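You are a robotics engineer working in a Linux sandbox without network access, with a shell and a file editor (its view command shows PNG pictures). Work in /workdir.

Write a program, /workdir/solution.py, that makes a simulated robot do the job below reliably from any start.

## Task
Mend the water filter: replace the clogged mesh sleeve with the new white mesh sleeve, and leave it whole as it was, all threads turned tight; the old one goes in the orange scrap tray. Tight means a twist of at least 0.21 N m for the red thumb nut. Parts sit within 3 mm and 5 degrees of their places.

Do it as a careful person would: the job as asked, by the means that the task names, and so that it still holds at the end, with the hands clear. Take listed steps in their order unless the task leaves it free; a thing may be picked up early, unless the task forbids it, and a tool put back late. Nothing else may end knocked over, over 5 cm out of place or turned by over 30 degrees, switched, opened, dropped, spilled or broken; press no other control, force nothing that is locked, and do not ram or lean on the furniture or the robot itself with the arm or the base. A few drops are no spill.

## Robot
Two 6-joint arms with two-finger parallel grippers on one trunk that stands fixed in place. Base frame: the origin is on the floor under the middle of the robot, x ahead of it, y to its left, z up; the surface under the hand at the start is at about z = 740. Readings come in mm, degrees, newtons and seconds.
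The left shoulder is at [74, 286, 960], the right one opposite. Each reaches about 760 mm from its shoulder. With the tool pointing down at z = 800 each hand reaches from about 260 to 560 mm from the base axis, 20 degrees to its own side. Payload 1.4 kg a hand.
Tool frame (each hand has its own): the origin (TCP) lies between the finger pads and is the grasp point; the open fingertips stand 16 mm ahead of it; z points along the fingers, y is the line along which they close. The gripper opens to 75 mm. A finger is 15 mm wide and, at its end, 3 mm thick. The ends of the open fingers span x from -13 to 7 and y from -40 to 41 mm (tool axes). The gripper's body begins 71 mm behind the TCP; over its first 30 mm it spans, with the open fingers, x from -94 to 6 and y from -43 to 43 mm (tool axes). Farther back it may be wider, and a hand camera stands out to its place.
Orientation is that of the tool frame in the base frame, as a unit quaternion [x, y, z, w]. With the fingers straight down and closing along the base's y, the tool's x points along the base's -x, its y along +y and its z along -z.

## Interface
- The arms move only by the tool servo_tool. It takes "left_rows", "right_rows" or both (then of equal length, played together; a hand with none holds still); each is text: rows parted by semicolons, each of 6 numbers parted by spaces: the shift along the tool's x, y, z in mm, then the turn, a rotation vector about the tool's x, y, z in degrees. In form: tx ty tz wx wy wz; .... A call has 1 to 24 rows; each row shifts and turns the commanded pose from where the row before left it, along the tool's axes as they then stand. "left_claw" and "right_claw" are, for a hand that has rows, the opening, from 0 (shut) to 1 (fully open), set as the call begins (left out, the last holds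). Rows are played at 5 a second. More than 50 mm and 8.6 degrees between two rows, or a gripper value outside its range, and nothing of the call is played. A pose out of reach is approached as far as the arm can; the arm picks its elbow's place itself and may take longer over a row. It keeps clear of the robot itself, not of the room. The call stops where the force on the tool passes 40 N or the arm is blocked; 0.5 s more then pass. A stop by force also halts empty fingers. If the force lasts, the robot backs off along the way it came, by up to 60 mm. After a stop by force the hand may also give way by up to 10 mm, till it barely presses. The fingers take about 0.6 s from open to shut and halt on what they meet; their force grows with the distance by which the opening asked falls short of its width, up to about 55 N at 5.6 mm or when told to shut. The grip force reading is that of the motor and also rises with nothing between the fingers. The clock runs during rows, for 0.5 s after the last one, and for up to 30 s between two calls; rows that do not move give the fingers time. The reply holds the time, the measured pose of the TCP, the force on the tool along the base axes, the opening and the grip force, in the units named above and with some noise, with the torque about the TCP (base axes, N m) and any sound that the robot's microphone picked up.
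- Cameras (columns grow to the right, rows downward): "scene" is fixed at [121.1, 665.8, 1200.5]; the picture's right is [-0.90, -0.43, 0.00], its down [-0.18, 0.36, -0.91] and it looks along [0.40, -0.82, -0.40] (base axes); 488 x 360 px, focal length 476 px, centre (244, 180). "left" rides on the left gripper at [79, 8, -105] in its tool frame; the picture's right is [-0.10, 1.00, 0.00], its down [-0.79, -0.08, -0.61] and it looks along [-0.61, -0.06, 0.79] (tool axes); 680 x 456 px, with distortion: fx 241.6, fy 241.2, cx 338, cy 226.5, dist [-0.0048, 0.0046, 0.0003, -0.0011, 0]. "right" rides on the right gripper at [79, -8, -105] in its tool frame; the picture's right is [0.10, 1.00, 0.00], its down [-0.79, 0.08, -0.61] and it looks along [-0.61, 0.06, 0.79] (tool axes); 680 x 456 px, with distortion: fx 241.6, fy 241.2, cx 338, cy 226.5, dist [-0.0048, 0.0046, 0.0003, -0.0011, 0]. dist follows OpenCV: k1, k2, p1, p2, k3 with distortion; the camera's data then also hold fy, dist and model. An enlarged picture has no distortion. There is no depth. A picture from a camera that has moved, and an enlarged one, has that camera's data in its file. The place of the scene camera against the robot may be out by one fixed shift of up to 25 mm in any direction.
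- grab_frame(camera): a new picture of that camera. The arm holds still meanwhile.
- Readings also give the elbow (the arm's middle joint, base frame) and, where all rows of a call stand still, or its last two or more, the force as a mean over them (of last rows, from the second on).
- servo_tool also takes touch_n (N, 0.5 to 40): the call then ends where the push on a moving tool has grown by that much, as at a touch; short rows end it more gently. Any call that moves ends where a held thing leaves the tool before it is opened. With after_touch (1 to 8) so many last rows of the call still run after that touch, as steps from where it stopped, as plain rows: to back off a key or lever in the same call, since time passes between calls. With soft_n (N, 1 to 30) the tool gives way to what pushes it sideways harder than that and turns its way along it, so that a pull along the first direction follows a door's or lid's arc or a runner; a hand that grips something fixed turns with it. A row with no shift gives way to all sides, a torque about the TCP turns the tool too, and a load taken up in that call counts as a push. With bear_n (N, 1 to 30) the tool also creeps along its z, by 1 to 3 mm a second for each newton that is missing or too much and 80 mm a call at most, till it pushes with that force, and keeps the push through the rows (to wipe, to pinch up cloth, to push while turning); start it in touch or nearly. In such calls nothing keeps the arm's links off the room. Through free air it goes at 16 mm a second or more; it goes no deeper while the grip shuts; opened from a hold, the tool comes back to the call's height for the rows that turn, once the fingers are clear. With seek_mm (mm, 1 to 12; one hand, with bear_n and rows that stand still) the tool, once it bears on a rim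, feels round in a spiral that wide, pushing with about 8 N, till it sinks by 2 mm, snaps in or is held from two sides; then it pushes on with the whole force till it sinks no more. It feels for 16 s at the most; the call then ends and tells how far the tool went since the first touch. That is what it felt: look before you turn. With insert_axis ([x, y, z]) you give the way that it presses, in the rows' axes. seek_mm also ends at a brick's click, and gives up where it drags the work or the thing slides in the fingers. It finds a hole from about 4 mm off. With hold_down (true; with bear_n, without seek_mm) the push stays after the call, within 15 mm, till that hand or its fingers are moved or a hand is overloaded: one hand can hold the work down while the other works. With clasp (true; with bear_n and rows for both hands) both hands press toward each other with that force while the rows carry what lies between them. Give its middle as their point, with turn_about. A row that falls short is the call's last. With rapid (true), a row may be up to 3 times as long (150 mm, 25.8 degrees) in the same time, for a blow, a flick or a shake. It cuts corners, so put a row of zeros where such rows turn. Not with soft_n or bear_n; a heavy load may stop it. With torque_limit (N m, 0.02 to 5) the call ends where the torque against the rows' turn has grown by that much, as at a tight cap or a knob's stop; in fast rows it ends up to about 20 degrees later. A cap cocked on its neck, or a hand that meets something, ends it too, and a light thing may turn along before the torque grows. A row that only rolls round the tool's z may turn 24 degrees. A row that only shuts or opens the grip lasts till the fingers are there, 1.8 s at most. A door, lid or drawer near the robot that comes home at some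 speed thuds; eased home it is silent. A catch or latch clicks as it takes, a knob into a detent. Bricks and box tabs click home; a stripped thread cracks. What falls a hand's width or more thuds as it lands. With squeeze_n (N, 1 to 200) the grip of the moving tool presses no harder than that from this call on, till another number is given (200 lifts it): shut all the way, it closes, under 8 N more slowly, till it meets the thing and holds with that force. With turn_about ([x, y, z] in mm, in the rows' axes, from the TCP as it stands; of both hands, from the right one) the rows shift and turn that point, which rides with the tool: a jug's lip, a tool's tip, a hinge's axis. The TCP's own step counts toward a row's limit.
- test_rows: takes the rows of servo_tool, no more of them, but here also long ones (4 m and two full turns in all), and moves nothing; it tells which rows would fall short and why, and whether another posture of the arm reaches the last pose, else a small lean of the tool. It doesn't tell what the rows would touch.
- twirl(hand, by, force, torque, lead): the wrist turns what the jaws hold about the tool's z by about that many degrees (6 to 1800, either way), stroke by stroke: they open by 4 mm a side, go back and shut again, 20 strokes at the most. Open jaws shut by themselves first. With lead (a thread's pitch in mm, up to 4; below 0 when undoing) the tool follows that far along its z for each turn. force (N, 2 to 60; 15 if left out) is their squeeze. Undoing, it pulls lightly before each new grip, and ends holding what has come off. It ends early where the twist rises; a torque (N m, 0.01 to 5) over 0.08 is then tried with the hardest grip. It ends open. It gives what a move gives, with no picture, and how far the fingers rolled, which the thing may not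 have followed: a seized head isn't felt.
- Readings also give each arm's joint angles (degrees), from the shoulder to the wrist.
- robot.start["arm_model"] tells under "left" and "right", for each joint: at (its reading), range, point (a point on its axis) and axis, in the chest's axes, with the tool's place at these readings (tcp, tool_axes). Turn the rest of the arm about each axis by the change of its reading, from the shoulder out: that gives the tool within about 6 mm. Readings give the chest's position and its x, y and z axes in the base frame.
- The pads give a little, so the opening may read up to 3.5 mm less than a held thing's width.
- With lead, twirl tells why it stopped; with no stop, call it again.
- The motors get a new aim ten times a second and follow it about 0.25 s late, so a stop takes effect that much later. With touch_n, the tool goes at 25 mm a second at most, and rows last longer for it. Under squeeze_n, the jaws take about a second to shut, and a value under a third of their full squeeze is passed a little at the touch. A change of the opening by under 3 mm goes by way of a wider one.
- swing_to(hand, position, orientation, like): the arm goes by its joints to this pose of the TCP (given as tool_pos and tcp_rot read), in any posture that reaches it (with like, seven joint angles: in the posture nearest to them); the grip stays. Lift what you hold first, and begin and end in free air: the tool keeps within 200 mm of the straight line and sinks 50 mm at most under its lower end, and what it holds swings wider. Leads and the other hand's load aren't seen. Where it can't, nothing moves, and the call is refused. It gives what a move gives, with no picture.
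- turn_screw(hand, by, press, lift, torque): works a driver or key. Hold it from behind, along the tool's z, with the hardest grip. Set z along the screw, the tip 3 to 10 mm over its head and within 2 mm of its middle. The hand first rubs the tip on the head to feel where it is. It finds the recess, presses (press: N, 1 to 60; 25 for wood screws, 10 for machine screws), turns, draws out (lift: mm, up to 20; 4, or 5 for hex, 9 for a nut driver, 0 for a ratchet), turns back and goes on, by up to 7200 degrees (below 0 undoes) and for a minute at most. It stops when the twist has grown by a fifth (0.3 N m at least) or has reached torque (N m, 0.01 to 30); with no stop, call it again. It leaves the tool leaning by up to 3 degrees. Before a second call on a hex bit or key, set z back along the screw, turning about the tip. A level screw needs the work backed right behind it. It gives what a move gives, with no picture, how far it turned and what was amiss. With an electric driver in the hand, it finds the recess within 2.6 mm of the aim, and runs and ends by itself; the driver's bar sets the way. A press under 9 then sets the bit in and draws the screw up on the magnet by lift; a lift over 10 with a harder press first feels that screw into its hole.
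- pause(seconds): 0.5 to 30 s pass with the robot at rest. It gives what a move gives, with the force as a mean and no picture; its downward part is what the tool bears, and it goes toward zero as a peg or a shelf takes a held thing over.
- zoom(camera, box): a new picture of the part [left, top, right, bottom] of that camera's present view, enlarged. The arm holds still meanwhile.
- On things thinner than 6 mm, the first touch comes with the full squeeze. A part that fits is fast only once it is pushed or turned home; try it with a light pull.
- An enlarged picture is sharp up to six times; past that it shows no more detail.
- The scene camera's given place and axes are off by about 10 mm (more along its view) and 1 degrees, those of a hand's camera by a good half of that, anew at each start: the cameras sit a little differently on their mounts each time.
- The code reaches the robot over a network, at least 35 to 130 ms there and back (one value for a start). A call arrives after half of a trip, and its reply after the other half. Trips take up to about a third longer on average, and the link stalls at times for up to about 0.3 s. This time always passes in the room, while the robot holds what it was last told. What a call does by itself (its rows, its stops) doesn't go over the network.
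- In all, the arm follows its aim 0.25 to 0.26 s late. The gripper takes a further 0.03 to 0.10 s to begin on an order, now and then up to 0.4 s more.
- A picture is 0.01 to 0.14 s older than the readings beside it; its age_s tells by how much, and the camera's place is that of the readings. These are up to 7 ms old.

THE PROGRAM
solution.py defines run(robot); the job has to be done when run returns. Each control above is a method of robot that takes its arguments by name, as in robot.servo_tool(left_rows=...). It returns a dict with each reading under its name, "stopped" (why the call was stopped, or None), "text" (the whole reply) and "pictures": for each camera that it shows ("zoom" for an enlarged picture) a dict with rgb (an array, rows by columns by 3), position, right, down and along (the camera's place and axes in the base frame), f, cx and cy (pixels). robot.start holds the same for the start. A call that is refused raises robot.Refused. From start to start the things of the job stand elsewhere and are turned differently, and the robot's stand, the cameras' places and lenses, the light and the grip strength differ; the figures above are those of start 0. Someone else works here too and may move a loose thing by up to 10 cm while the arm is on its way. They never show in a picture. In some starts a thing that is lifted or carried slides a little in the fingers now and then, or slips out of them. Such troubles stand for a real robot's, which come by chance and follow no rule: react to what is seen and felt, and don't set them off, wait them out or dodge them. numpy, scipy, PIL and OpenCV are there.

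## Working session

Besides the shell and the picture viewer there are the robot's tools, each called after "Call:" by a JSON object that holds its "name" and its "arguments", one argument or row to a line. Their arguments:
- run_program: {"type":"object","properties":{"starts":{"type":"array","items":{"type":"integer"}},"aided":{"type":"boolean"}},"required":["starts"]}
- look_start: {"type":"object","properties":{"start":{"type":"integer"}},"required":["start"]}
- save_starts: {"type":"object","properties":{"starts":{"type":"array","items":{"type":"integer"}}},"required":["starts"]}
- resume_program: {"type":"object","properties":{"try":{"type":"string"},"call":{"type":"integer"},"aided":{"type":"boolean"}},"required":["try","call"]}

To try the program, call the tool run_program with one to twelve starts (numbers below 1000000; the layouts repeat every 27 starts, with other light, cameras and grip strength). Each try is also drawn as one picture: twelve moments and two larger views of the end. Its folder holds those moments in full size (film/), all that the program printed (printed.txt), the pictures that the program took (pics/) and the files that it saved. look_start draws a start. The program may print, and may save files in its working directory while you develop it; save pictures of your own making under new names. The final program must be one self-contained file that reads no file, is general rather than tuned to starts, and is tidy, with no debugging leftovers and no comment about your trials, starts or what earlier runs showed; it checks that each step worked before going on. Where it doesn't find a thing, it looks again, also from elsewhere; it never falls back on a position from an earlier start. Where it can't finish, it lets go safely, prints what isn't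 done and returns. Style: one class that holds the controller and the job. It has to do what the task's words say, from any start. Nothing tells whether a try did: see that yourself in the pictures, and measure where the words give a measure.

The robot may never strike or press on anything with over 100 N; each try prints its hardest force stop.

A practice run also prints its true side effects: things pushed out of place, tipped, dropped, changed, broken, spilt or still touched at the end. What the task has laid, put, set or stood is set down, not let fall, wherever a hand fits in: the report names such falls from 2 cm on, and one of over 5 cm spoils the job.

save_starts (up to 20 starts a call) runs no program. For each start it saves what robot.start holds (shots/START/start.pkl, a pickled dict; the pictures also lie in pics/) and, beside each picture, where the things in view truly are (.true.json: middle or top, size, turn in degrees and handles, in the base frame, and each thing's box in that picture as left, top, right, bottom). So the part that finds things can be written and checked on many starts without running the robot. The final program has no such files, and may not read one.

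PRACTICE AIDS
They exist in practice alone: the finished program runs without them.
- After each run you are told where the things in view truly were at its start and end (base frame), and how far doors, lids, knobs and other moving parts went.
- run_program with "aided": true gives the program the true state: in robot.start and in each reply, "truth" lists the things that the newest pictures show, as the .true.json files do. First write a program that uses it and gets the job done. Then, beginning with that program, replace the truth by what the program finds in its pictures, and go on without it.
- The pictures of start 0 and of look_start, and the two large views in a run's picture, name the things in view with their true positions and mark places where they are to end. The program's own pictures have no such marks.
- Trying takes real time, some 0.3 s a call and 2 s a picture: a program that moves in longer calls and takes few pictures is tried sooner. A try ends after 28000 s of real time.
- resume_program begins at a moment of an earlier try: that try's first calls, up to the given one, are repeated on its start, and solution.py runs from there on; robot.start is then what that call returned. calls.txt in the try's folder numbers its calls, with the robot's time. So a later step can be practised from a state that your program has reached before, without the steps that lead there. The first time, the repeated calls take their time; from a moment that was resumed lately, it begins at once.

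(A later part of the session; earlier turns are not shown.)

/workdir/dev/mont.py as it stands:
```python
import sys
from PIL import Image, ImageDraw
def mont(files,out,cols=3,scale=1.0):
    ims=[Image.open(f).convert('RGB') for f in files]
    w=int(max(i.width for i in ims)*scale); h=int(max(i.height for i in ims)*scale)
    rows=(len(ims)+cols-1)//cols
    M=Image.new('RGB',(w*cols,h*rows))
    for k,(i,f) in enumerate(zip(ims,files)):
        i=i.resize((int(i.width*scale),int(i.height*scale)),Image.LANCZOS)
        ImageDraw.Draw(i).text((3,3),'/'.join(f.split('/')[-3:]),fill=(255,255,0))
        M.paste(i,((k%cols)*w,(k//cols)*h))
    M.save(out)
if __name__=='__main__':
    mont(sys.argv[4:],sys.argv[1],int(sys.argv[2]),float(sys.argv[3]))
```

Call:
{"name": "run_program", "arguments": {
  "starts": [16,14],
  "aided": true
}}

```text
start 16: the program ran to its end; ended at 96 s after 79 calls; force stops 0; side effects: none; picture: runs/007_start16/film.png
truly, at the start (base frame, mm): white mesh sleeve middle [504.0, -83.0, 776.0], turned -56.0 degrees; filter cover middle [390.0, 10.0, 822.0], turned -90.0 degrees; red thumb nut middle [390.0, 80.0, 813.0], turned -90.0 degrees; red thumb nut middle [390.0, -60.0, 813.0], turned -90.0 degrees; scrap tray top [347.0, 255.0, 744.0], turned -115.0 degrees; folded teal t-shirt middle [311.0, -562.0, 771.0], turned -89.0 degrees; folded teal t-shirt middle [314.0, -558.0, 750.0], turned -91.0 degrees; filter body middle [390.0, 10.0, 781.0], turned -90.0 degrees; orange scrap tray middle [347.0, 255.0, 755.0], turned -115.0 degrees; red tea towel middle [580.0, -469.0, 758.0]; hold-down bar middle [380.0, 395.0, 748.0], turned 2.0 degrees
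truly, at the end (base frame, mm): 
[330. 100. 960.] err [-3.6  3.   2.1] [-0.23  0.57 -0.23] [32.2, 21.6, 0.0, 83.0, 75.8, 89.5, 32.0] [-2.1, 0.7, -0.9] None
goto left [330. 100. 960.] err [-2.2  2.6  1.7] [-0.23  0.57 -0.23] [32.2, 21.9, 0.0, 82.7, 75.8, 89.5, 31.9] [-0.3, 0.6, -0.7] None
goto left [330. 100. 960.] err [-2.1  2.6  1.7] [-0.23  0.46 -0.23] [32.2, 21.9, 0.0, 82.7, 75.8, 89.5, 31.9] [-0.2, 0.6, -0.6] None
goto left [340.  70. 950.] err [-3.1  3.   2. ] [-0.23  0.46 -0.34] [35.1, 27.6, 0.0, 76.7, 76.1, 89.5, 34.8] [-2.2, 2.2, -0.4] None
goto left [380.  10. 930.] err [1.3 1.1 3.6] [-0.92 -0.34 -0.34] [38.2, 46.9, 0.0, 49.3, 83.1, 89.5, 37.9] [-3.4, 2.7, -2.0] None
goto left [380.  10. 890.] err [1.1 1.  8.1] [-0.8  -0.23 -0.34] [38.2, 46.3, 0.0, 58.4, 74.7, 89.5, 37.9] [0.6, 0.5, -0.5] None
goto left [390.  80. 890.] err [-2.8  0.3 -4.6] [0.34 1.38 0.34] [30.5, 39.5, 0.0, 73.2, 68.7, 89.5, 30.9] [2.9, -1.3, -0.1] None
goto left [390.  80. 860.] err [-0.6 -1.5  5.3] [-0.46  0.11  0.34] [30.4, 39.5, 0.0, 77.7, 62.7, 89.5, 30.9] [0.8, -0.7, 1.8] None
goto left [390.  80. 860.] err [ 4.5 -1.1  5.1] [-1.05 -1.26  1.04] [33.0, 40.6, 0.0, 75.5, 62.3, 89.8, 4.0] [-1.9, 1.7, -0.8] None
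goto left [390.  80. 860.] err [-15.6  -5.9   5.2] [-1.36  3.31 -1.73] [29.0, 36.2, 0.0, 83.8, 62.3, 87.2, 57.2] [0.6, -1.4, 3.2] None
goto left [390.  80. 870.] err [-3.7 -1.3 -3.8] [-0.12  1.12 -0.67] [27.5, 31.6, 0.0, 90.4, 59.0, 89.4, 86.9] [1.6, -0.4, 0.1] None
goto left [390.  80. 890.] err [ 2.3 -1.4 -1.7] [-0.43 -0.28  0.82] [36.1, 39.4, 0.0, 72.4, 67.8, 89.8, -23.1] [2.3, -0.3, 0.4] None
goto left [390.  10. 900.] err [ 0.5 -0.1  3.1] [-0.7  -0.52 -0.51] [42.9, 51.4, 0.0, 48.0, 79.8, 89.8, -17.5] [-3.6, 2.7, -0.9] None
goto left [390.  10. 900.] err [-3.4  1.1 -6.7] [ 0.43  1.05 -0.69] [35.7, 41.6, 0.0, 67.6, 71.9, 89.9, 80.0] [0.8, -0.4, -0.5] None
goto left [390.  10. 900.] err [-2.3  1.4 -6.5] [ 0.58  0.97 -0.78] [35.7, 36.9, 0.0, 75.3, 68.9, 89.9, 104.9] [2.3, -1.5, -0.2] None
goto left [330.  80. 860.] err [-1.6  1.9 -3.1] [0.57 1.03 0.57] [34.8, 29.7, 0.0, 95.6, 55.8, 90.0, 35.4] [1.6, -0.9, 0.2] None
goto left [300.  10. 860.] err [1.2 0.7 1.8] [-0.69 -0.57 -0.46] [45.4, 32.8, 0.0, 89.3, 57.0, 89.9, 45.0] [-0.9, 2.2, -0.3] None
goto left [390.  80. 890.] err [ 0.6 -1.4  2. ] [-0.46 -0.92  0.34] [30.6, 37.6, 0.0, 74.4, 67.0, 90.0, 30.9] [-2.6, 0.9, -0.1] None
goto left [330. 100. 960.] err [ 4.6 -0.7 -4.3] [-0.23 -0.34 -0.34] [32.3, 22.9, 0.0, 82.4, 74.3, 90.0, 31.9] [2.9, -2.1, 1.0] None

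start 14: the program ran to its end; ended at 94 s after 79 calls; force stops 0; side effects: none; picture: runs/007_start14/film.png
truly, at the start (base frame, mm): white mesh sleeve middle [304.0, -227.0, 776.0], turned -123.0 degrees; filter cover middle [390.0, 10.0, 822.0], turned -90.0 degrees; red thumb nut middle [390.0, 80.0, 813.0], turned -90.0 degrees; red thumb nut middle [390.0, -60.0, 813.0], turned -90.0 degrees; scrap tray top [317.0, 213.0, 744.0], turned -84.0 degrees; filter body middle [390.0, 10.0, 781.0], turned -90.0 degrees; orange scrap tray middle [317.0, 213.0, 755.0], turned -84.0 degrees; filter leaflet middle [644.0, -39.0, 873.0], turned -96.0 degrees; hold-down bar middle [380.0, 395.0, 748.0], turned 2.0 degrees
truly, at the end (base frame, mm): 
left [330. 100. 960.] err [-1.   0.7  1.2] [-0.34  0.11 -0.34] [32.4, 21.9, 0.0, 82.6, 75.4, 89.6, 32.1] [-1.6, 1.2, -1.5] None
goto left [330. 100. 960.] err [-1.   0.6  0.8] [-0.23  0.11 -0.34] [32.5, 22.0, 0.0, 82.6, 75.4, 89.8, 32.1] [-0.8, 1.3, -0.3] None
goto left [330. 100. 960.] err [-0.5  0.6  0.1] [-0.23  0.23 -0.23] [32.4, 22.1, 0.0, 82.6, 75.3, 89.7, 32.2] [-1.2, 0.9, -0.3] None
goto left [340.  70. 950.] err [-1.4  1.9  0.8] [-0.23 -0.11 -0.34] [35.2, 27.6, 0.0, 76.8, 75.4, 89.9, 34.9] [-1.9, 2.0, -1.0] None
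goto left [380.  10. 930.] err [ 1.5 -1.   3.8] [-0.57 -0.46 -0.34] [38.5, 47.4, 0.0, 48.2, 83.6, 89.8, 38.2] [-4.9, 4.0, -1.6] None
goto left [380.  10. 890.] err [0.2 0.1 1.5] [-0.23  0.11 -0.23] [38.5, 47.1, 0.0, 58.5, 74.4, 89.8, 38.2] [1.5, -0.8, 0.6] None
goto left [390.  80. 890.] err [-1.8 -2.  -3.8] [0.34 0.8  0.23] [30.8, 39.4, 0.0, 73.1, 68.3, 89.9, 30.9] [1.8, -1.1, 0.0] None
goto left [390.  80. 860.] err [-0.1 -3.6  6.6] [-0.46 -0.46  0.11] [30.8, 39.4, 0.0, 77.4, 62.7, 89.9, 30.9] [1.5, -0.4, 1.7] None
goto left [390.  80. 860.] err [ 2.2 -0.4  3.4] [-0.54 -0.69  0.57] [33.2, 40.9, 0.0, 75.5, 62.7, 90.0, 3.7] [-2.3, 1.4, 0.4] None
goto left [390.  80. 860.] err [-3.2  0.1 -5. ] [ 0.67  1.49 -0.68] [28.5, 37.7, 0.0, 83.1, 60.8, 89.8, 57.7] [2.2, -1.4, 0.3] None
goto left [390.  80. 870.] err [-2.1 -0.5 -5. ] [ 0.31  0.84 -0.67] [27.5, 31.9, 0.0, 90.1, 58.9, 89.9, 86.8] [2.4, -0.4, 0.4] None
goto left [390.  80. 890.] err [ 3.1 -2.4 -2.5] [-0.17 -0.3   0.41] [36.2, 39.9, 0.0, 71.8, 68.0, 89.9, -23.4] [0.3, -0.3, 0.4] None
goto left [390.  10. 900.] err [ 0.3 -0.2  2.3] [-0.48 -0.38 -0.26] [43.0, 51.8, 0.0, 47.4, 80.2, 89.9, -17.4] [-3.8, 4.3, -2.0] None
goto left [390.  10. 900.] err [-3.2 -0.5 -6.2] [ 0.58  0.99 -0.69] [35.9, 41.9, 0.0, 67.0, 72.3, 89.9, 80.2] [2.1, -2.2, 0.0] None
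goto left [390.  10. 900.] err [-1.8 -0.5 -6.6] [ 0.58  0.97 -0.52] [35.9, 37.2, 0.0, 74.9, 69.0, 89.9, 105.4] [3.4, -2.8, 0.0] None
goto left [330.  80. 860.] err [ 0.2  1.  -3.7] [0.46 0.8  0.23] [34.8, 30.0, 0.0, 95.2, 55.6, 89.9, 35.1] [2.4, -1.4, 0.8] None
goto left [300.  10. 860.] err [0.7 1.1 2.2] [-0.69 -0.46 -0.46] [45.4, 32.8, 0.0, 89.2, 57.2, 89.8, 44.9] [-0.9, 1.6, 0.8] None
goto left [390.  80. 890.] err [-1.1 -2.   3.3] [-0.34 -0.69  0.  ] [30.7, 37.6, 0.0, 74.2, 67.4, 90.0, 30.8] [-2.8, 0.8, -0.5] None
goto left [330. 100. 960.] err [ 3.1 -1.6 -3. ] [-0.23 -0.23 -0.46] [32.5, 22.8, 0.0, 82.2, 74.6, 90.0, 32.0] [3.9, -2.4, 1.0] None
```

```bash
cd /workdir; python3 dev/mont.py dev/m.png 4 0.72 $(ls runs/007_start16/pics/*zoom.png | head -20)
```

```text
(no output)
```

View /workdir/dev/m.png

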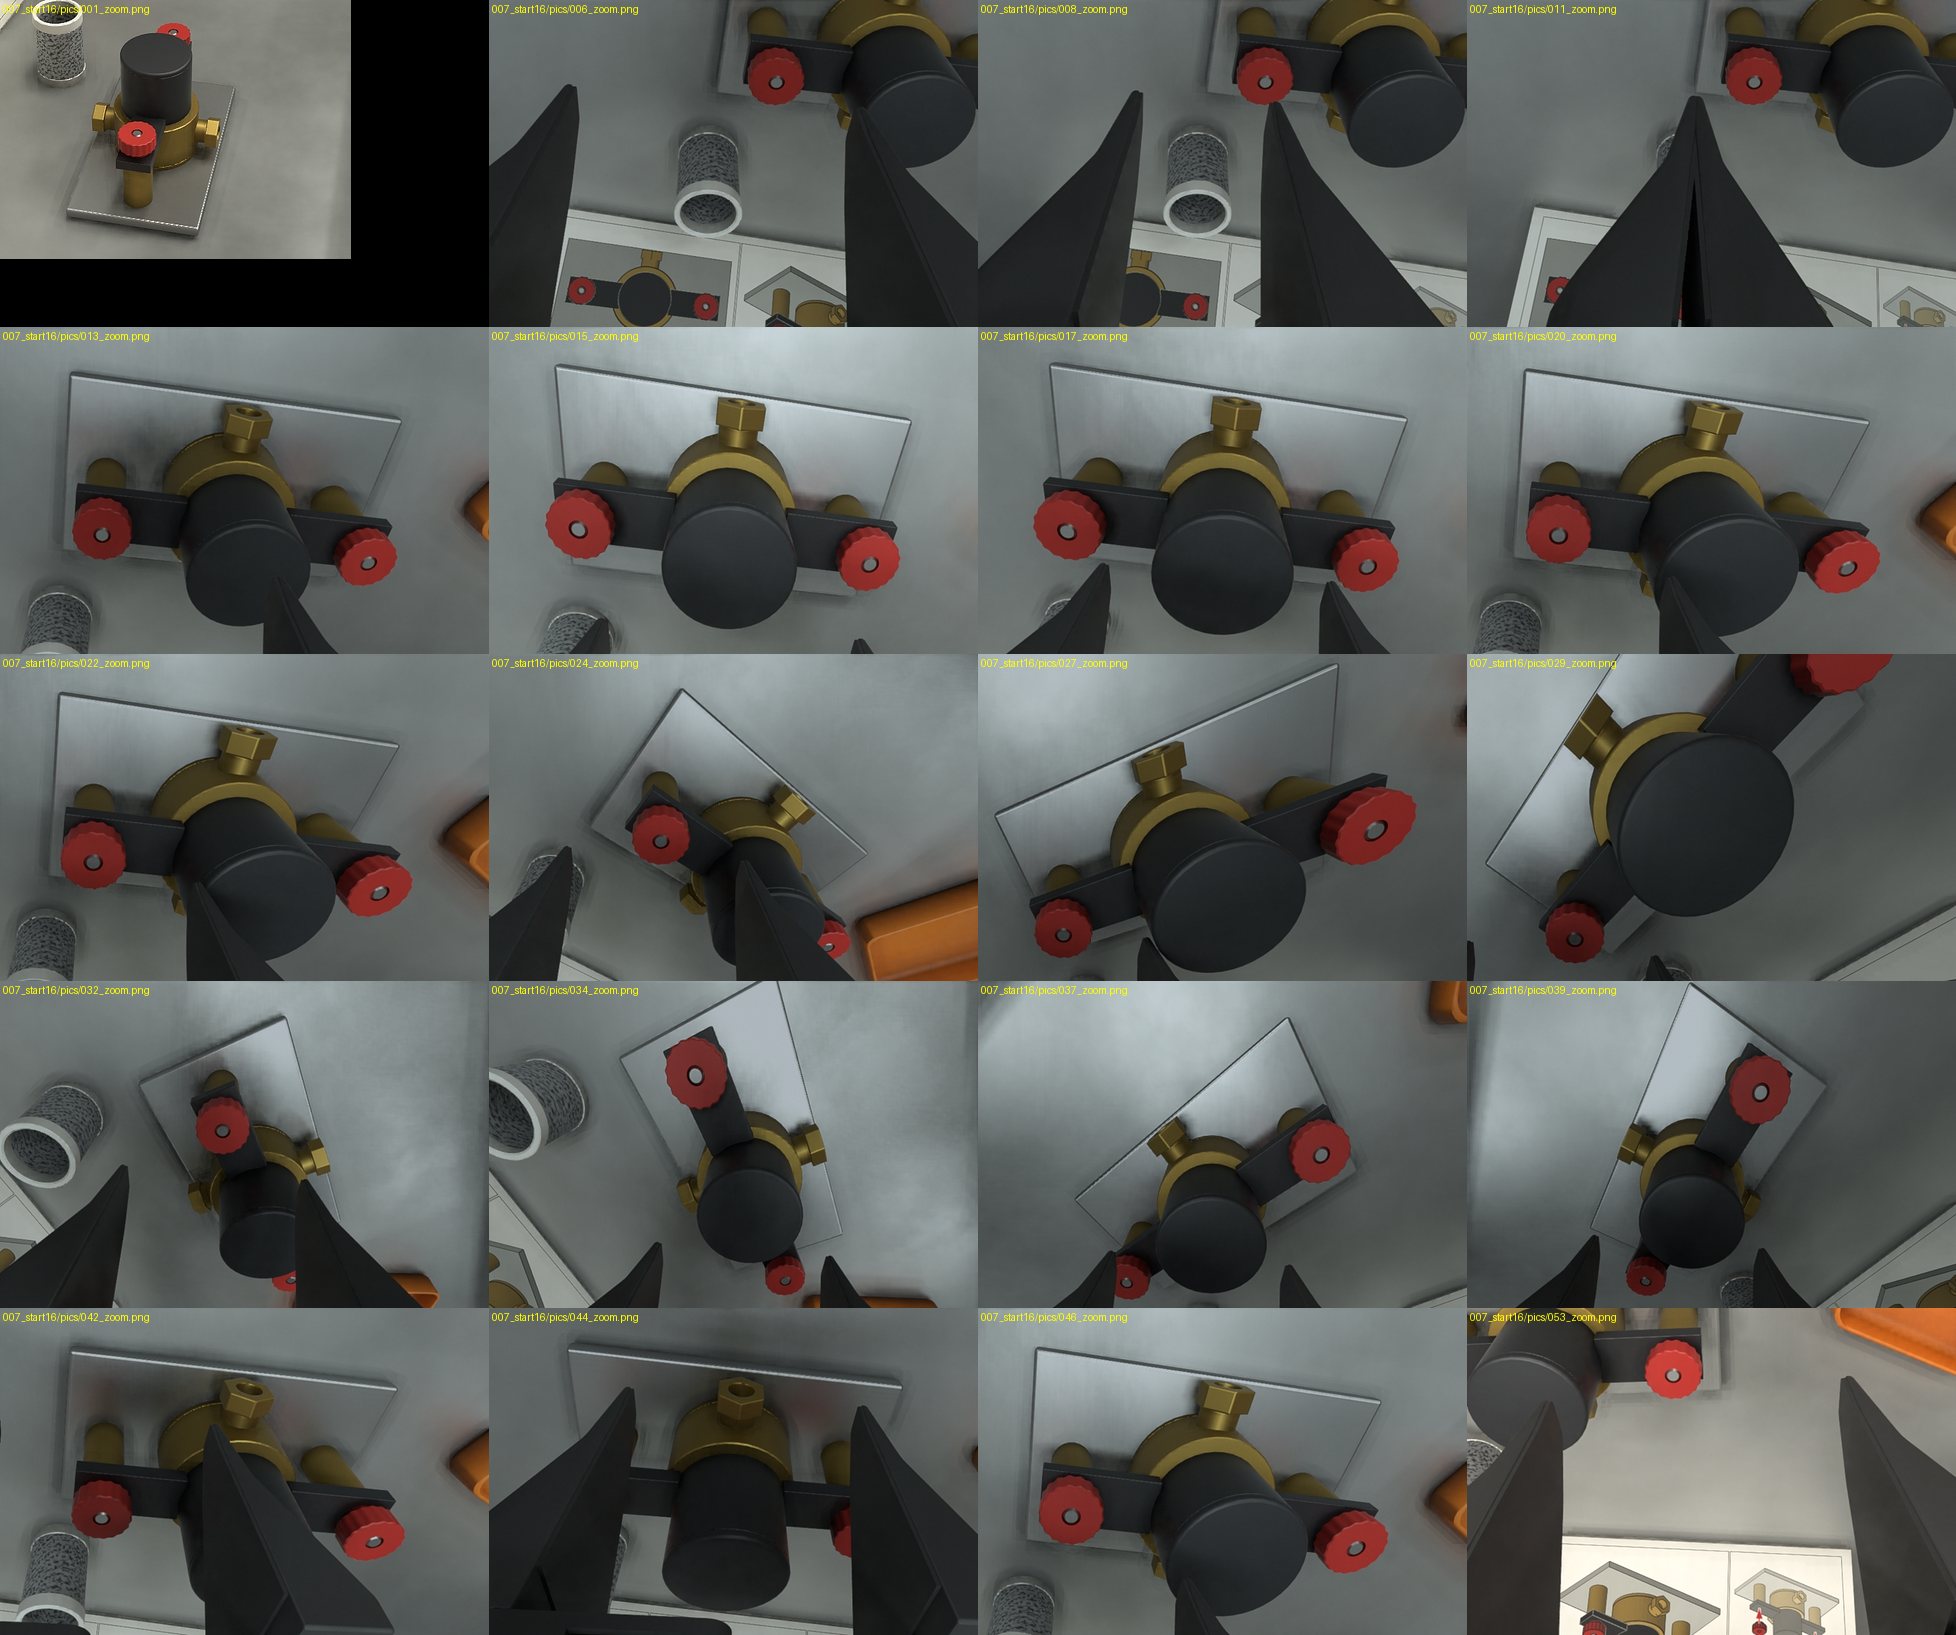

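```bash
cd /workdir; cat > dev/eng.py <<'EOF'
import numpy as np, cv2
from scipy.spatial.transform import Rotation as Rot

def pose(R=None,p=(0,0,0)):
    T=np.eye(4)
    if R is not None: T[:3,:3]=R
    T[:3,3]=p
    return T
def inv(T): return pose(T[:3,:3].T,-T[:3,:3].T@T[:3,3])
def apply(T,P): return np.asarray(P,float)@T[:3,:3].T+T[:3,3]
def step(x): return pose(Rot.from_rotvec(x[3:]).as_matrix(),x[:3])
def unstep(T): return np.r_[T[:3,3],Rot.from_matrix(T[:3,:3]).as_rotvec()]
def campose(p):
    return pose(Rot.from_matrix(np.stack([p['right'],p['down'],p['along']],1)).as_matrix(),p['position'])

COL={'table':(0,0,0),'steel':(0,0,0),'black':(-1.0,0,0),'red':(-0.3,1.4,0.7),'brass':(-0.3,0.25,1.0),'blue':(-0.5,-0.6,-1.2),'white':(0.6,0,0),'mesh':(-0.3,0,0),'old':(-0.7,0.2,0.4),'stud':(0.2,0,0)}
def channels(rgb):
    g=np.log(cv2.GaussianBlur(rgb.astype('f'),(0,0),0.7)+25)
    return np.dstack([g.mean(2),g[...,0]-g[...,1],(g[...,0]+g[...,1])/2-g[...,2]])
def cyl(mat,r,z0,z1,x=0,y=0,bore=0,edges='tbs'): return dict(kind='cyl',mat=mat,r=r,z0=z0,z1=z1,c=np.array([x,y],float),bore=bore,edges=edges)
def box(mat,lo,hi,edges=True): return dict(kind='box',mat=mat,lo=np.array(lo,float),hi=np.array(hi,float),edges=edges)
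def hit(s,o,d):
    """distance along rays d from o to the solid"""
    with np.errstate(all='ignore'):
        if s['kind']=='box':
            a,b=(s['lo']-o)/d,(s['hi']-o)/d
            t0,t1=np.minimum(a,b).max(1),np.maximum(a,b).min(1)
            return np.where((t0<t1)&(t0>0),t0,np.inf)
        a,b=(s['z0']-o[2])/d[:,2],(s['z1']-o[2])/d[:,2]
        t0,t1=np.minimum(a,b),np.maximum(a,b)
        q=o[:2]-s['c'];A=(d[:,:2]**2).sum(1);B=d[:,:2]@q
        def roots(r):
            D=np.sqrt(B*B-A*(q@q-r*r));return (-B-D)/A,(-B+D)/A
        a,b=roots(s['r']);t0,t1=np.maximum(t0,a),np.minimum(t1,b)
        if s['bore']:
            a,b=roots(s['bore']);t0=np.where((t0>a)&(t0<b),b,t0)
        return np.where((t0<t1)&(t0>0),t0,np.inf)
def outline(s,o,sp=2.0,ref=None):
    """points, tangents"""
    ref=ref or s
    P,Tn=[],[]
    def line(a,b,L):
        n=max(2,int(L/sp));t=(np.arange(n)+.5)/n
        P.append(a+(b-a)*t[:,None]);Tn.append(np.tile((b-a)/np.linalg.norm(b-a),(n,1)))
    if not s['edges']: return np.zeros((0,3)),np.zeros((0,3))
    if s['kind']=='box':
        for ax in range(3):
            for i in (0,1):
                for j in (0,1):
                    a=s['lo'].copy();u,v=(ax+1)%3,(ax+2)%3
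                    if i:a[u]=s['hi'][u]
                    if j:a[v]=s['hi'][v]
                    b=a.copy();b[ax]=s['hi'][ax]
                    line(a,b,ref['hi'][ax]-ref['lo'][ax])
    else:
        def circle(r,z,r0):
            n=max(16,int(6.28*r0/sp));a=np.arange(n)*2*np.pi/n
            P.append(np.c_[s['c']+r*np.c_[np.cos(a),np.sin(a)],np.full(n,z)]);Tn.append(np.c_[-np.sin(a),np.cos(a),0*a])
        if 't' in s['edges']: circle(s['r'],s['z1'],ref['r'])
        if 'b' in s['edges']: circle(s['r'],s['z0'],ref['r'])
        if 'i' in s['edges']: circle(s['bore'],s['z1'],ref['bore'])
        if 'j' in s['edges']: circle(s['bore'],s['z0'],ref['bore'])
        if 's' in s['edges']:
            q=o[:2]-s['c'];a0=np.arctan2(q[1],q[0]);da=np.arccos(min(1,s['r']/np.linalg.norm(q)))
            for a in(a0-da,a0+da):
                xy=s['c']+s['r']*np.array([np.cos(a),np.sin(a)])
                line(np.r_[xy,s['z0']],np.r_[xy,s['z1']],ref['z1']-ref['z0'])
    return np.vstack(P),np.vstack(Tn)
def project(v,Q): return Q[...,:2]/Q[...,2:]*v['f']+[v['cx'],v['cy']]
def rays(v,u): return np.c_[(u-[v['cx'],v['cy']])/v['f'],np.ones(len(u))]
def cast(v,parts,u):
    """parts: list of (solids,T cam<-obj); depth, solid"""
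    d=rays(v,u);H=[]
    for solids,T in parts:
        o=inv(T)[:3,3];dd=d@T[:3,:3]
        H+=[hit(s,o,dd) for s in solids]
    H=np.array(H);return H.min(0),np.where(np.isfinite(H.min(0)),H.argmin(0),-1)
def samples(v,solids,T,others=(),sp=2.0):
    o=inv(T)[:3,3]
    out=[outline(s,o,sp) for s in solids]
    P=np.vstack([a for a,b in out]);Tn=np.vstack([b for a,b in out]);sid=np.concatenate([np.full(len(a),i) for i,(a,b) in enumerate(out)])
    Q=apply(T,P);u=project(v,Q);t=project(v,apply(T,P+0.1*Tn))-u
    n=np.c_[-t[:,1],t[:,0]]/np.maximum(np.linalg.norm(t,axis=1),1e-9)[:,None]
    parts=[(solids,T),*others];mats=[s['mat'] for ss,_ in parts for s in ss]+['table']
    h,w=v['rgb'].shape[:2]
    z,_=cast(v,parts,u)
    ok=(z>Q[:,2]-0.3)&(Q[:,2]>20)&(u[:,0]>4)&(u[:,1]>4)&(u[:,0]<w-5)&(u[:,1]<h-5)
    za,a=cast(v,parts,u-2*n);zb,b=cast(v,parts,u+2*n)
    ok&=(a==sid)|(b==sid)
    ok&=(np.minimum(za,zb)>Q[:,2]-8)
    col=np.array([COL[m] for m in mats]);W=col[b]-col[a];nw=np.linalg.norm(W,axis=1)
    W=W/np.maximum(nw,1e-6)[:,None]
    if 'mask' in v:
        ui=np.clip(u.round().astype(int),0,[w-1,h-1]);ok&=v['mask'][ui[:,1],ui[:,0]]==0
    idx=np.nonzero(ok)[0]
    return dict(P=P[idx],u=u[idx],n=n[idx],W=W[idx],signed=nw[idx]>0.1,sid=sid[idx],idx=idx)
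def response(v,S,u,offs):
    n=S['n'];t=np.c_[n[:,1],-n[:,0]]
    pts=u[:,None]+n[:,None]*np.r_[offs[0]-1,offs,offs[-1]+1][None,:,None]
    prof=sum(cv2.remap(v['ch'],(pts[...,0]+k*t[:,:1]).astype('f'),(pts[...,1]+k*t[:,1:]).astype('f'),cv2.INTER_LINEAR,borderMode=cv2.BORDER_REPLICATE) for k in(-1.5,0,1.5))/3
    g=prof[:,2:]-prof[:,:-2]
    return np.where(S['signed'][:,None],(g*S['W'][:,None]).sum(2),np.abs(g[...,0]))
def search(v,S,rng):
    offs=np.arange(-rng-1,rng+2.)
    r=response(v,S,S['u'],offs)
    peak=(r[:,1:-1]>=r[:,:-2])&(r[:,1:-1]>=r[:,2:])
    sc=np.where(peak,np.sqrt(np.maximum(r[:,1:-1],0))*np.exp(-0.5*(offs[1:-1]/(0.8*rng))**2),0)
    k=sc.argmax(1)+1;i=np.arange(len(k));a,b,c=r[i,k-1],r[i,k],r[i,k+1]
    d=offs[k]+np.clip(0.5*(a-c)/np.minimum(a-2*b+c,-1e-9),-.5,.5)
    return d,np.where(sc.max(1)>0,b,0)
def shift_search(v,S,rng):
    offs=np.arange(-1.5*rng-3,1.5*rng+4.).round()
    r=np.clip(response(v,S,S['u'],offs),0,0.15)*np.where(S['signed'],1,0.4)[:,None]
    r=cv2.GaussianBlur(r.astype('f'),(9,1),2)
    g=np.arange(-rng,rng+1,2.);sh=np.stack(np.meshgrid(g,g),-1).reshape(-1,2)
    k=(sh@S['n'].T-offs[0]).round().astype(int)
    return sh[r[np.arange(len(r)),k].sum(1).argmax()]
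def fit(v,solids,T,sig,others=(),ranges=(12,8,5,3,3),shift=0):
    """T cam<-obj; sig prior sigmas in object frame (mm, rad)"""
    if 'ch' not in v: v['ch']=channels(v['rgb'])
    T0=T
    if shift:
        S=samples(v,solids,T,others);sh=shift_search(v,S,shift)
        z=apply(T,S['P'])[:,2].mean();T=pose(p=np.r_[sh*z/v['f'],0])@T
    for rng in ranges:
        S=samples(v,solids,T,others);d,st=search(v,S,rng)
        w0=np.clip(st/0.15,0,1)*(st>0.03)*np.where(S['signed'],1,0.4)
        tgt=S['u']+S['n']*d[:,None]
        for it in range(4):
            Q=apply(T,S['P']);res=((tgt-project(v,Q))*S['n']).sum(1)
            gq=np.c_[S['n'],-(S['n']*Q[:,:2]).sum(1)/Q[:,2]]*v['f']/Q[:,2:]
            go=gq@T[:3,:3];J=np.c_[go,np.cross(S['P'],go)]
            c=max(rng/(2.0+it),0.8);w=w0/(1+(res/c)**2)**2/4
            Pm=np.diag(1/np.array(sig)**2);H=J.T@(J*w[:,None])+Pm
            x=np.linalg.solve(H,J.T@(w*res)-Pm@unstep(inv(T0)@T));T=T@step(x)
    S.update(tgt=tgt,res=res,w0=w0,H=H,good=(np.abs(res)<1.5)&(st>0.04))
    return T,S
def draw(v,S,sc=1):
    im=cv2.resize(v['rgb'],None,fx=sc,fy=sc,interpolation=cv2.INTER_CUBIC).copy()
    for u,g,sg in zip(S['u'],S.get('good',S['signed']),S['signed']):
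        cv2.circle(im,tuple((((u+.5)*sc-.5)*16).astype(int)),16,((0,255,0) if sg else (0,255,255)) if g else (255,0,255),-1,cv2.LINE_AA,4)
    return im
def tile(ims,out,cols=3):
    h=max(i.shape[0] for i in ims);w=max(i.shape[1] for i in ims);rows=(len(ims)+cols-1)//cols
    M=np.zeros((h*rows,w*cols,3),'uint8')
    for k,i in enumerate(ims): M[(k//cols)*h:(k//cols)*h+i.shape[0],(k%cols)*w:(k%cols)*w+i.shape[1]]=i
    cv2.imwrite(out,M[...,::-1])
EOF
cat > dev/fit1.py <<'EOF'
import sys,pickle; sys.path.insert(0,'/workdir/dev')
from eng import *
np.set_printoptions(linewidth=200,suppress=True,precision=2)
DIM=dict(px=55,py=95,pz=8,rb=37,zb=45,rp=11,zp=55,bw=14,by=85,zbar=64,rn=14.7,zn0=69,zn=82,rc=29.5,zc=108.5,zc0=55,rh=4.5)
def model(D):
    m=[box('steel',[-D['px'],-D['py'],0],[D['px'],D['py'],D['pz']]),cyl('brass',D['rb'],D['pz'],D['zb']),
       cyl('black',D['rc'],D['zc0'],D['zc']),box('black',[-D['bw'],-D['by'],D['zp']],[D['bw'],D['by'],D['zbar']]),
       box('brass',[-58,-12,14],[58,12,38],edges=False)]
    for y in(-70,70):
        m+=[cyl('brass',D['rp'],D['pz'],D['zp'],y=y,edges='bs'),cyl('red',D['rn'],D['zn0'],D['zn'],y=y,bore=D['rh'],edges='tbsi'),cyl('black',D['rh'],60,D['zn']-1,y=y,edges='')]
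    return m
if __name__=='__main__':
  views=[];ims=[]
  for run in ('007_start16','007_start14'):
    L=pickle.load(open(f'runs/{run}/log.pkl','rb'))
    for e in L['log']:
        if e['kind']=='pic' and e['tag']=='filter':
            v=e['pic'];F=pose(p=[390,10,740]);T=inv(campose(v))@F
            T,S=fit(v,model(DIM),T,[20,20,20,.1,.1,.1],shift=70,ranges=(20,14,10,8,5,4))
            views.append((run,e,T));ims.append(draw(v,S))
            print(run,e['cam'],e['reply'][e['cam']+'_tool_pos'],S['good'].mean().round(2),unstep(inv(campose(v))@F@inv(T))*[1,1,1,57.3,57.3,57.3])
  tile(ims[0:30:3][:9],'dev/m.png')
  pickle.dump(views,open('dev/views1.pkl','wb'))
EOF
time python3 dev/fit1.py
```

```text
007_start16 right [339.6, -50.7, 952.0] 0.79 [ 0.04  3.37 -4.56  0.94  1.39 -1.23]
007_start16 right [380.1, 9.6, 934.8] 0.72 [-2.65  1.75 -1.68  0.84  1.79 -1.17]
007_start16 right [378.5, 8.7, 889.9] 0.69 [-3.48  1.18 -2.1   1.11  1.83 -1.24]
007_start16 right [386.5, -59.3, 886.0] 0.66 [ 0.09  1.22 -4.56  1.09  1.34 -1.54]
007_start16 right [386.7, -58.9, 865.0] 0.63 [ 0.24  1.55 -5.09  1.21  1.14 -1.57]
007_start16 right [388.2, -61.1, 863.0] 0.64 [-1.78  1.3  -5.58  0.95  1.06 -1.29]
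007_start16 right [385.4, -58.7, 855.5] 0.7 [-1.03  1.35 -5.02  1.35  1.28 -1.91]
007_start16 right [385.8, -59.5, 865.2] 0.8 [-2.64  0.42 -4.97  0.91  1.73 -1.7 ]
007_start16 right [392.2, -59.2, 887.9] 0.6 [-3.62 -2.34 -4.22 -0.    1.72 -1.17]
007_start16 right [390.2, 10.1, 904.0] 0.83 [-3.43 -0.84 -2.62  0.36  1.61 -1.34]
007_start16 right [385.1, 10.0, 894.1] 0.82 [-1.78  0.22 -3.6   1.11  1.79 -1.87]
007_start16 right [387.0, 8.5, 894.0] 0.78 [-2.71  0.48 -3.95  0.9   1.64 -1.73]
007_start16 right [328.0, -62.0, 856.2] 0.51 [-1.98  3.5  -5.86  1.66  1.17 -1.11]
007_start16 right [299.8, 10.1, 862.2] 0.45 [-0.97  5.24 -5.21  2.    1.11 -1.13]
007_start16 right [389.8, -58.5, 892.3] 0.67 [ 0.13  1.46 -4.41  0.88  1.44 -1.52]
007_start16 left [336.9, 73.0, 952.0] 0.72 [-7.3   2.07 -1.02 -1.3   2.31 -2.43]
007_start16 left [381.3, 11.1, 933.6] 0.77 [-5.86 -0.28  0.54 -1.42  1.73 -2.63]
007_start16 left [381.1, 11.0, 898.1] 0.68 [-5.66  0.71  0.4  -1.09  1.69 -2.63]
007_start16 left [387.2, 80.3, 885.4] 0.66 [-8.46  1.48 -0.08 -0.83  2.51 -2.02]
007_start16 left [389.4, 78.5, 865.3] 0.62 [-8.91  1.56 -0.33 -0.75  2.55 -2.07]
007_start16 left [394.5, 78.9, 865.1] 0.68 [-8.45  2.49 -0.55 -1.17  3.24 -1.79]
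007_start16 left [374.4, 74.1, 865.2] 0.64 [-5.43 -0.34 -1.76 -0.69  1.54 -2.3 ]
007_start16 left [386.3, 78.7, 866.2] 0.77 [ 0.25  0.04 -2.19 -0.74  0.12 -3.29]
007_start16 left [392.3, 78.6, 888.3] 0.63 [-9.53  8.15  0.67  0.41  3.62 -1.46]
007_start16 left [390.5, 9.9, 903.1] 0.79 [-10.03   4.81   1.85  -0.56   3.23  -1.47]
007_start16 left [386.6, 11.1, 893.3] 0.79 [-1.51 -0.6  -1.72 -0.62  0.37 -3.04]
007_start16 left [387.7, 11.4, 893.5] 0.78 [ 1.67  1.6  -3.11  0.01 -0.15 -3.59]
007_start16 left [328.4, 81.9, 856.9] 0.48 [-7.01  2.08 -1.05 -0.85  2.4  -2.62]
007_start16 left [301.2, 10.7, 861.8] 0.47 [-8.96  6.34 -3.45  0.19  2.09 -2.9 ]
007_start16 left [390.6, 78.6, 892.0] 0.67 [-8.63  1.69  0.14 -1.02  2.48 -2.09]
007_start14 right [339.5, -52.1, 951.2] 0.71 [ 2.33 -5.82  0.56 -2.65  2.65 -3.49]
007_start14 right [382.4, 9.4, 936.7] 0.69 [ 0.6  -8.8   1.79 -2.81  3.24 -3.28]
007_start14 right [381.3, 9.4, 894.8] 0.64 [ 0.43 -8.91  1.85 -2.7   3.36 -3.24]
007_start14 right [387.5, -59.2, 886.5] 0.64 [ 3.69 -8.31  1.36 -2.61  2.42 -4.09]
007_start14 right [389.6, -57.6, 866.8] 0.55 [ 3.22 -7.72  0.92 -2.44  2.5  -3.96]
007_start14 right [391.6, -60.0, 864.7] 0.68 [ 5.49 -1.84  3.98 -2.33  0.83 -4.82]
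007_start14 right [375.2, -55.2, 864.5] 0.72 [ -3.32 -13.42  -2.79  -2.42   3.68  -3.44]
007_start14 right [386.3, -57.3, 866.2] 0.42 [ -7.64 -12.74  -1.83  -1.36   3.67  -2.  ]
007_start14 right [390.1, -59.9, 887.6] 0.58 [ 3.9   3.37  6.21 -1.78  0.26 -5.63]
007_start14 right [392.8, 10.7, 905.9] 0.81 [ 5.54  2.13  8.15 -2.23  0.62 -5.38]
007_start14 right [386.7, 10.8, 893.3] 0.72 [ -8.43 -11.98  -4.07  -1.25   5.01  -2.71]
007_start14 right [387.7, 10.0, 894.1] 0.82 [-15.15  -9.48  -6.23  -0.22   5.45  -1.94]
007_start14 right [329.5, -61.8, 856.7] 0.48 [ 7.1  -3.99 -2.98 -1.49  1.22 -3.27]
007_start14 right [302.3, 12.2, 863.0] 0.53 [ 4.48 -6.2  -2.32 -1.89  2.94 -2.9 ]
007_start14 right [387.4, -55.5, 892.3] 0.66 [ 3.38 -8.48  0.97 -2.74  2.52 -4.01]
007_start14 left [338.6, 71.9, 950.8] 0.76 [-10.12  11.54  -7.    -1.01   2.16   0.2 ]
007_start14 left [381.5, 9.0, 933.8] 0.77 [-8.72  9.42 -5.41 -1.36  1.65  0.01]
007_start14 left [380.2, 10.1, 891.5] 0.76 [-8.39  9.46 -5.62 -1.03  1.62  0.1 ]
007_start14 left [388.2, 78.0, 886.2] 0.69 [-12.02   8.35  -7.11  -1.18   2.32   0.55]
007_start14 left [389.9, 76.4, 866.6] 0.65 [-11.98   9.11  -7.27  -1.05   2.41   0.52]
007_start14 left [392.2, 79.6, 863.4] 0.63 [-9.21 11.8  -8.42 -0.43  2.54  0.45]
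007_start14 left [386.8, 80.1, 855.0] 0.71 [-8.56  6.96 -6.76 -1.53  1.5   0.25]
007_start14 left [387.9, 79.5, 865.0] 0.8 [-5.08  5.17 -7.67 -2.09  0.29 -0.53]
007_start14 left [393.1, 77.6, 887.5] 0.61 [-8.17 18.56 -7.2   1.6   2.29  0.24]
007_start14 left [390.3, 9.8, 902.3] 0.8 [-7.92 13.91 -6.79  0.25  2.13  0.35]
007_start14 left [386.8, 9.5, 893.8] 0.77 [-6.27  5.89 -7.11 -1.65  0.54 -0.22]
007_start14 left [388.2, 9.5, 893.4] 0.8 [-4.02  6.6  -7.86 -1.68 -0.12 -0.93]
007_start14 left [330.2, 81.0, 856.3] 0.5 [-10.32  11.08  -6.93  -0.65   2.53   0.12]
007_start14 left [300.7, 11.1, 862.2] 0.45 [-4.99 17.66 -7.88  0.61  0.85 -0.16]
007_start14 left [388.9, 78.0, 893.3] 0.72 [-11.72   9.03  -6.91  -1.28   2.26   0.48]
real	0m21.421s
user	0m26.231s
sys	0m2.553s
```

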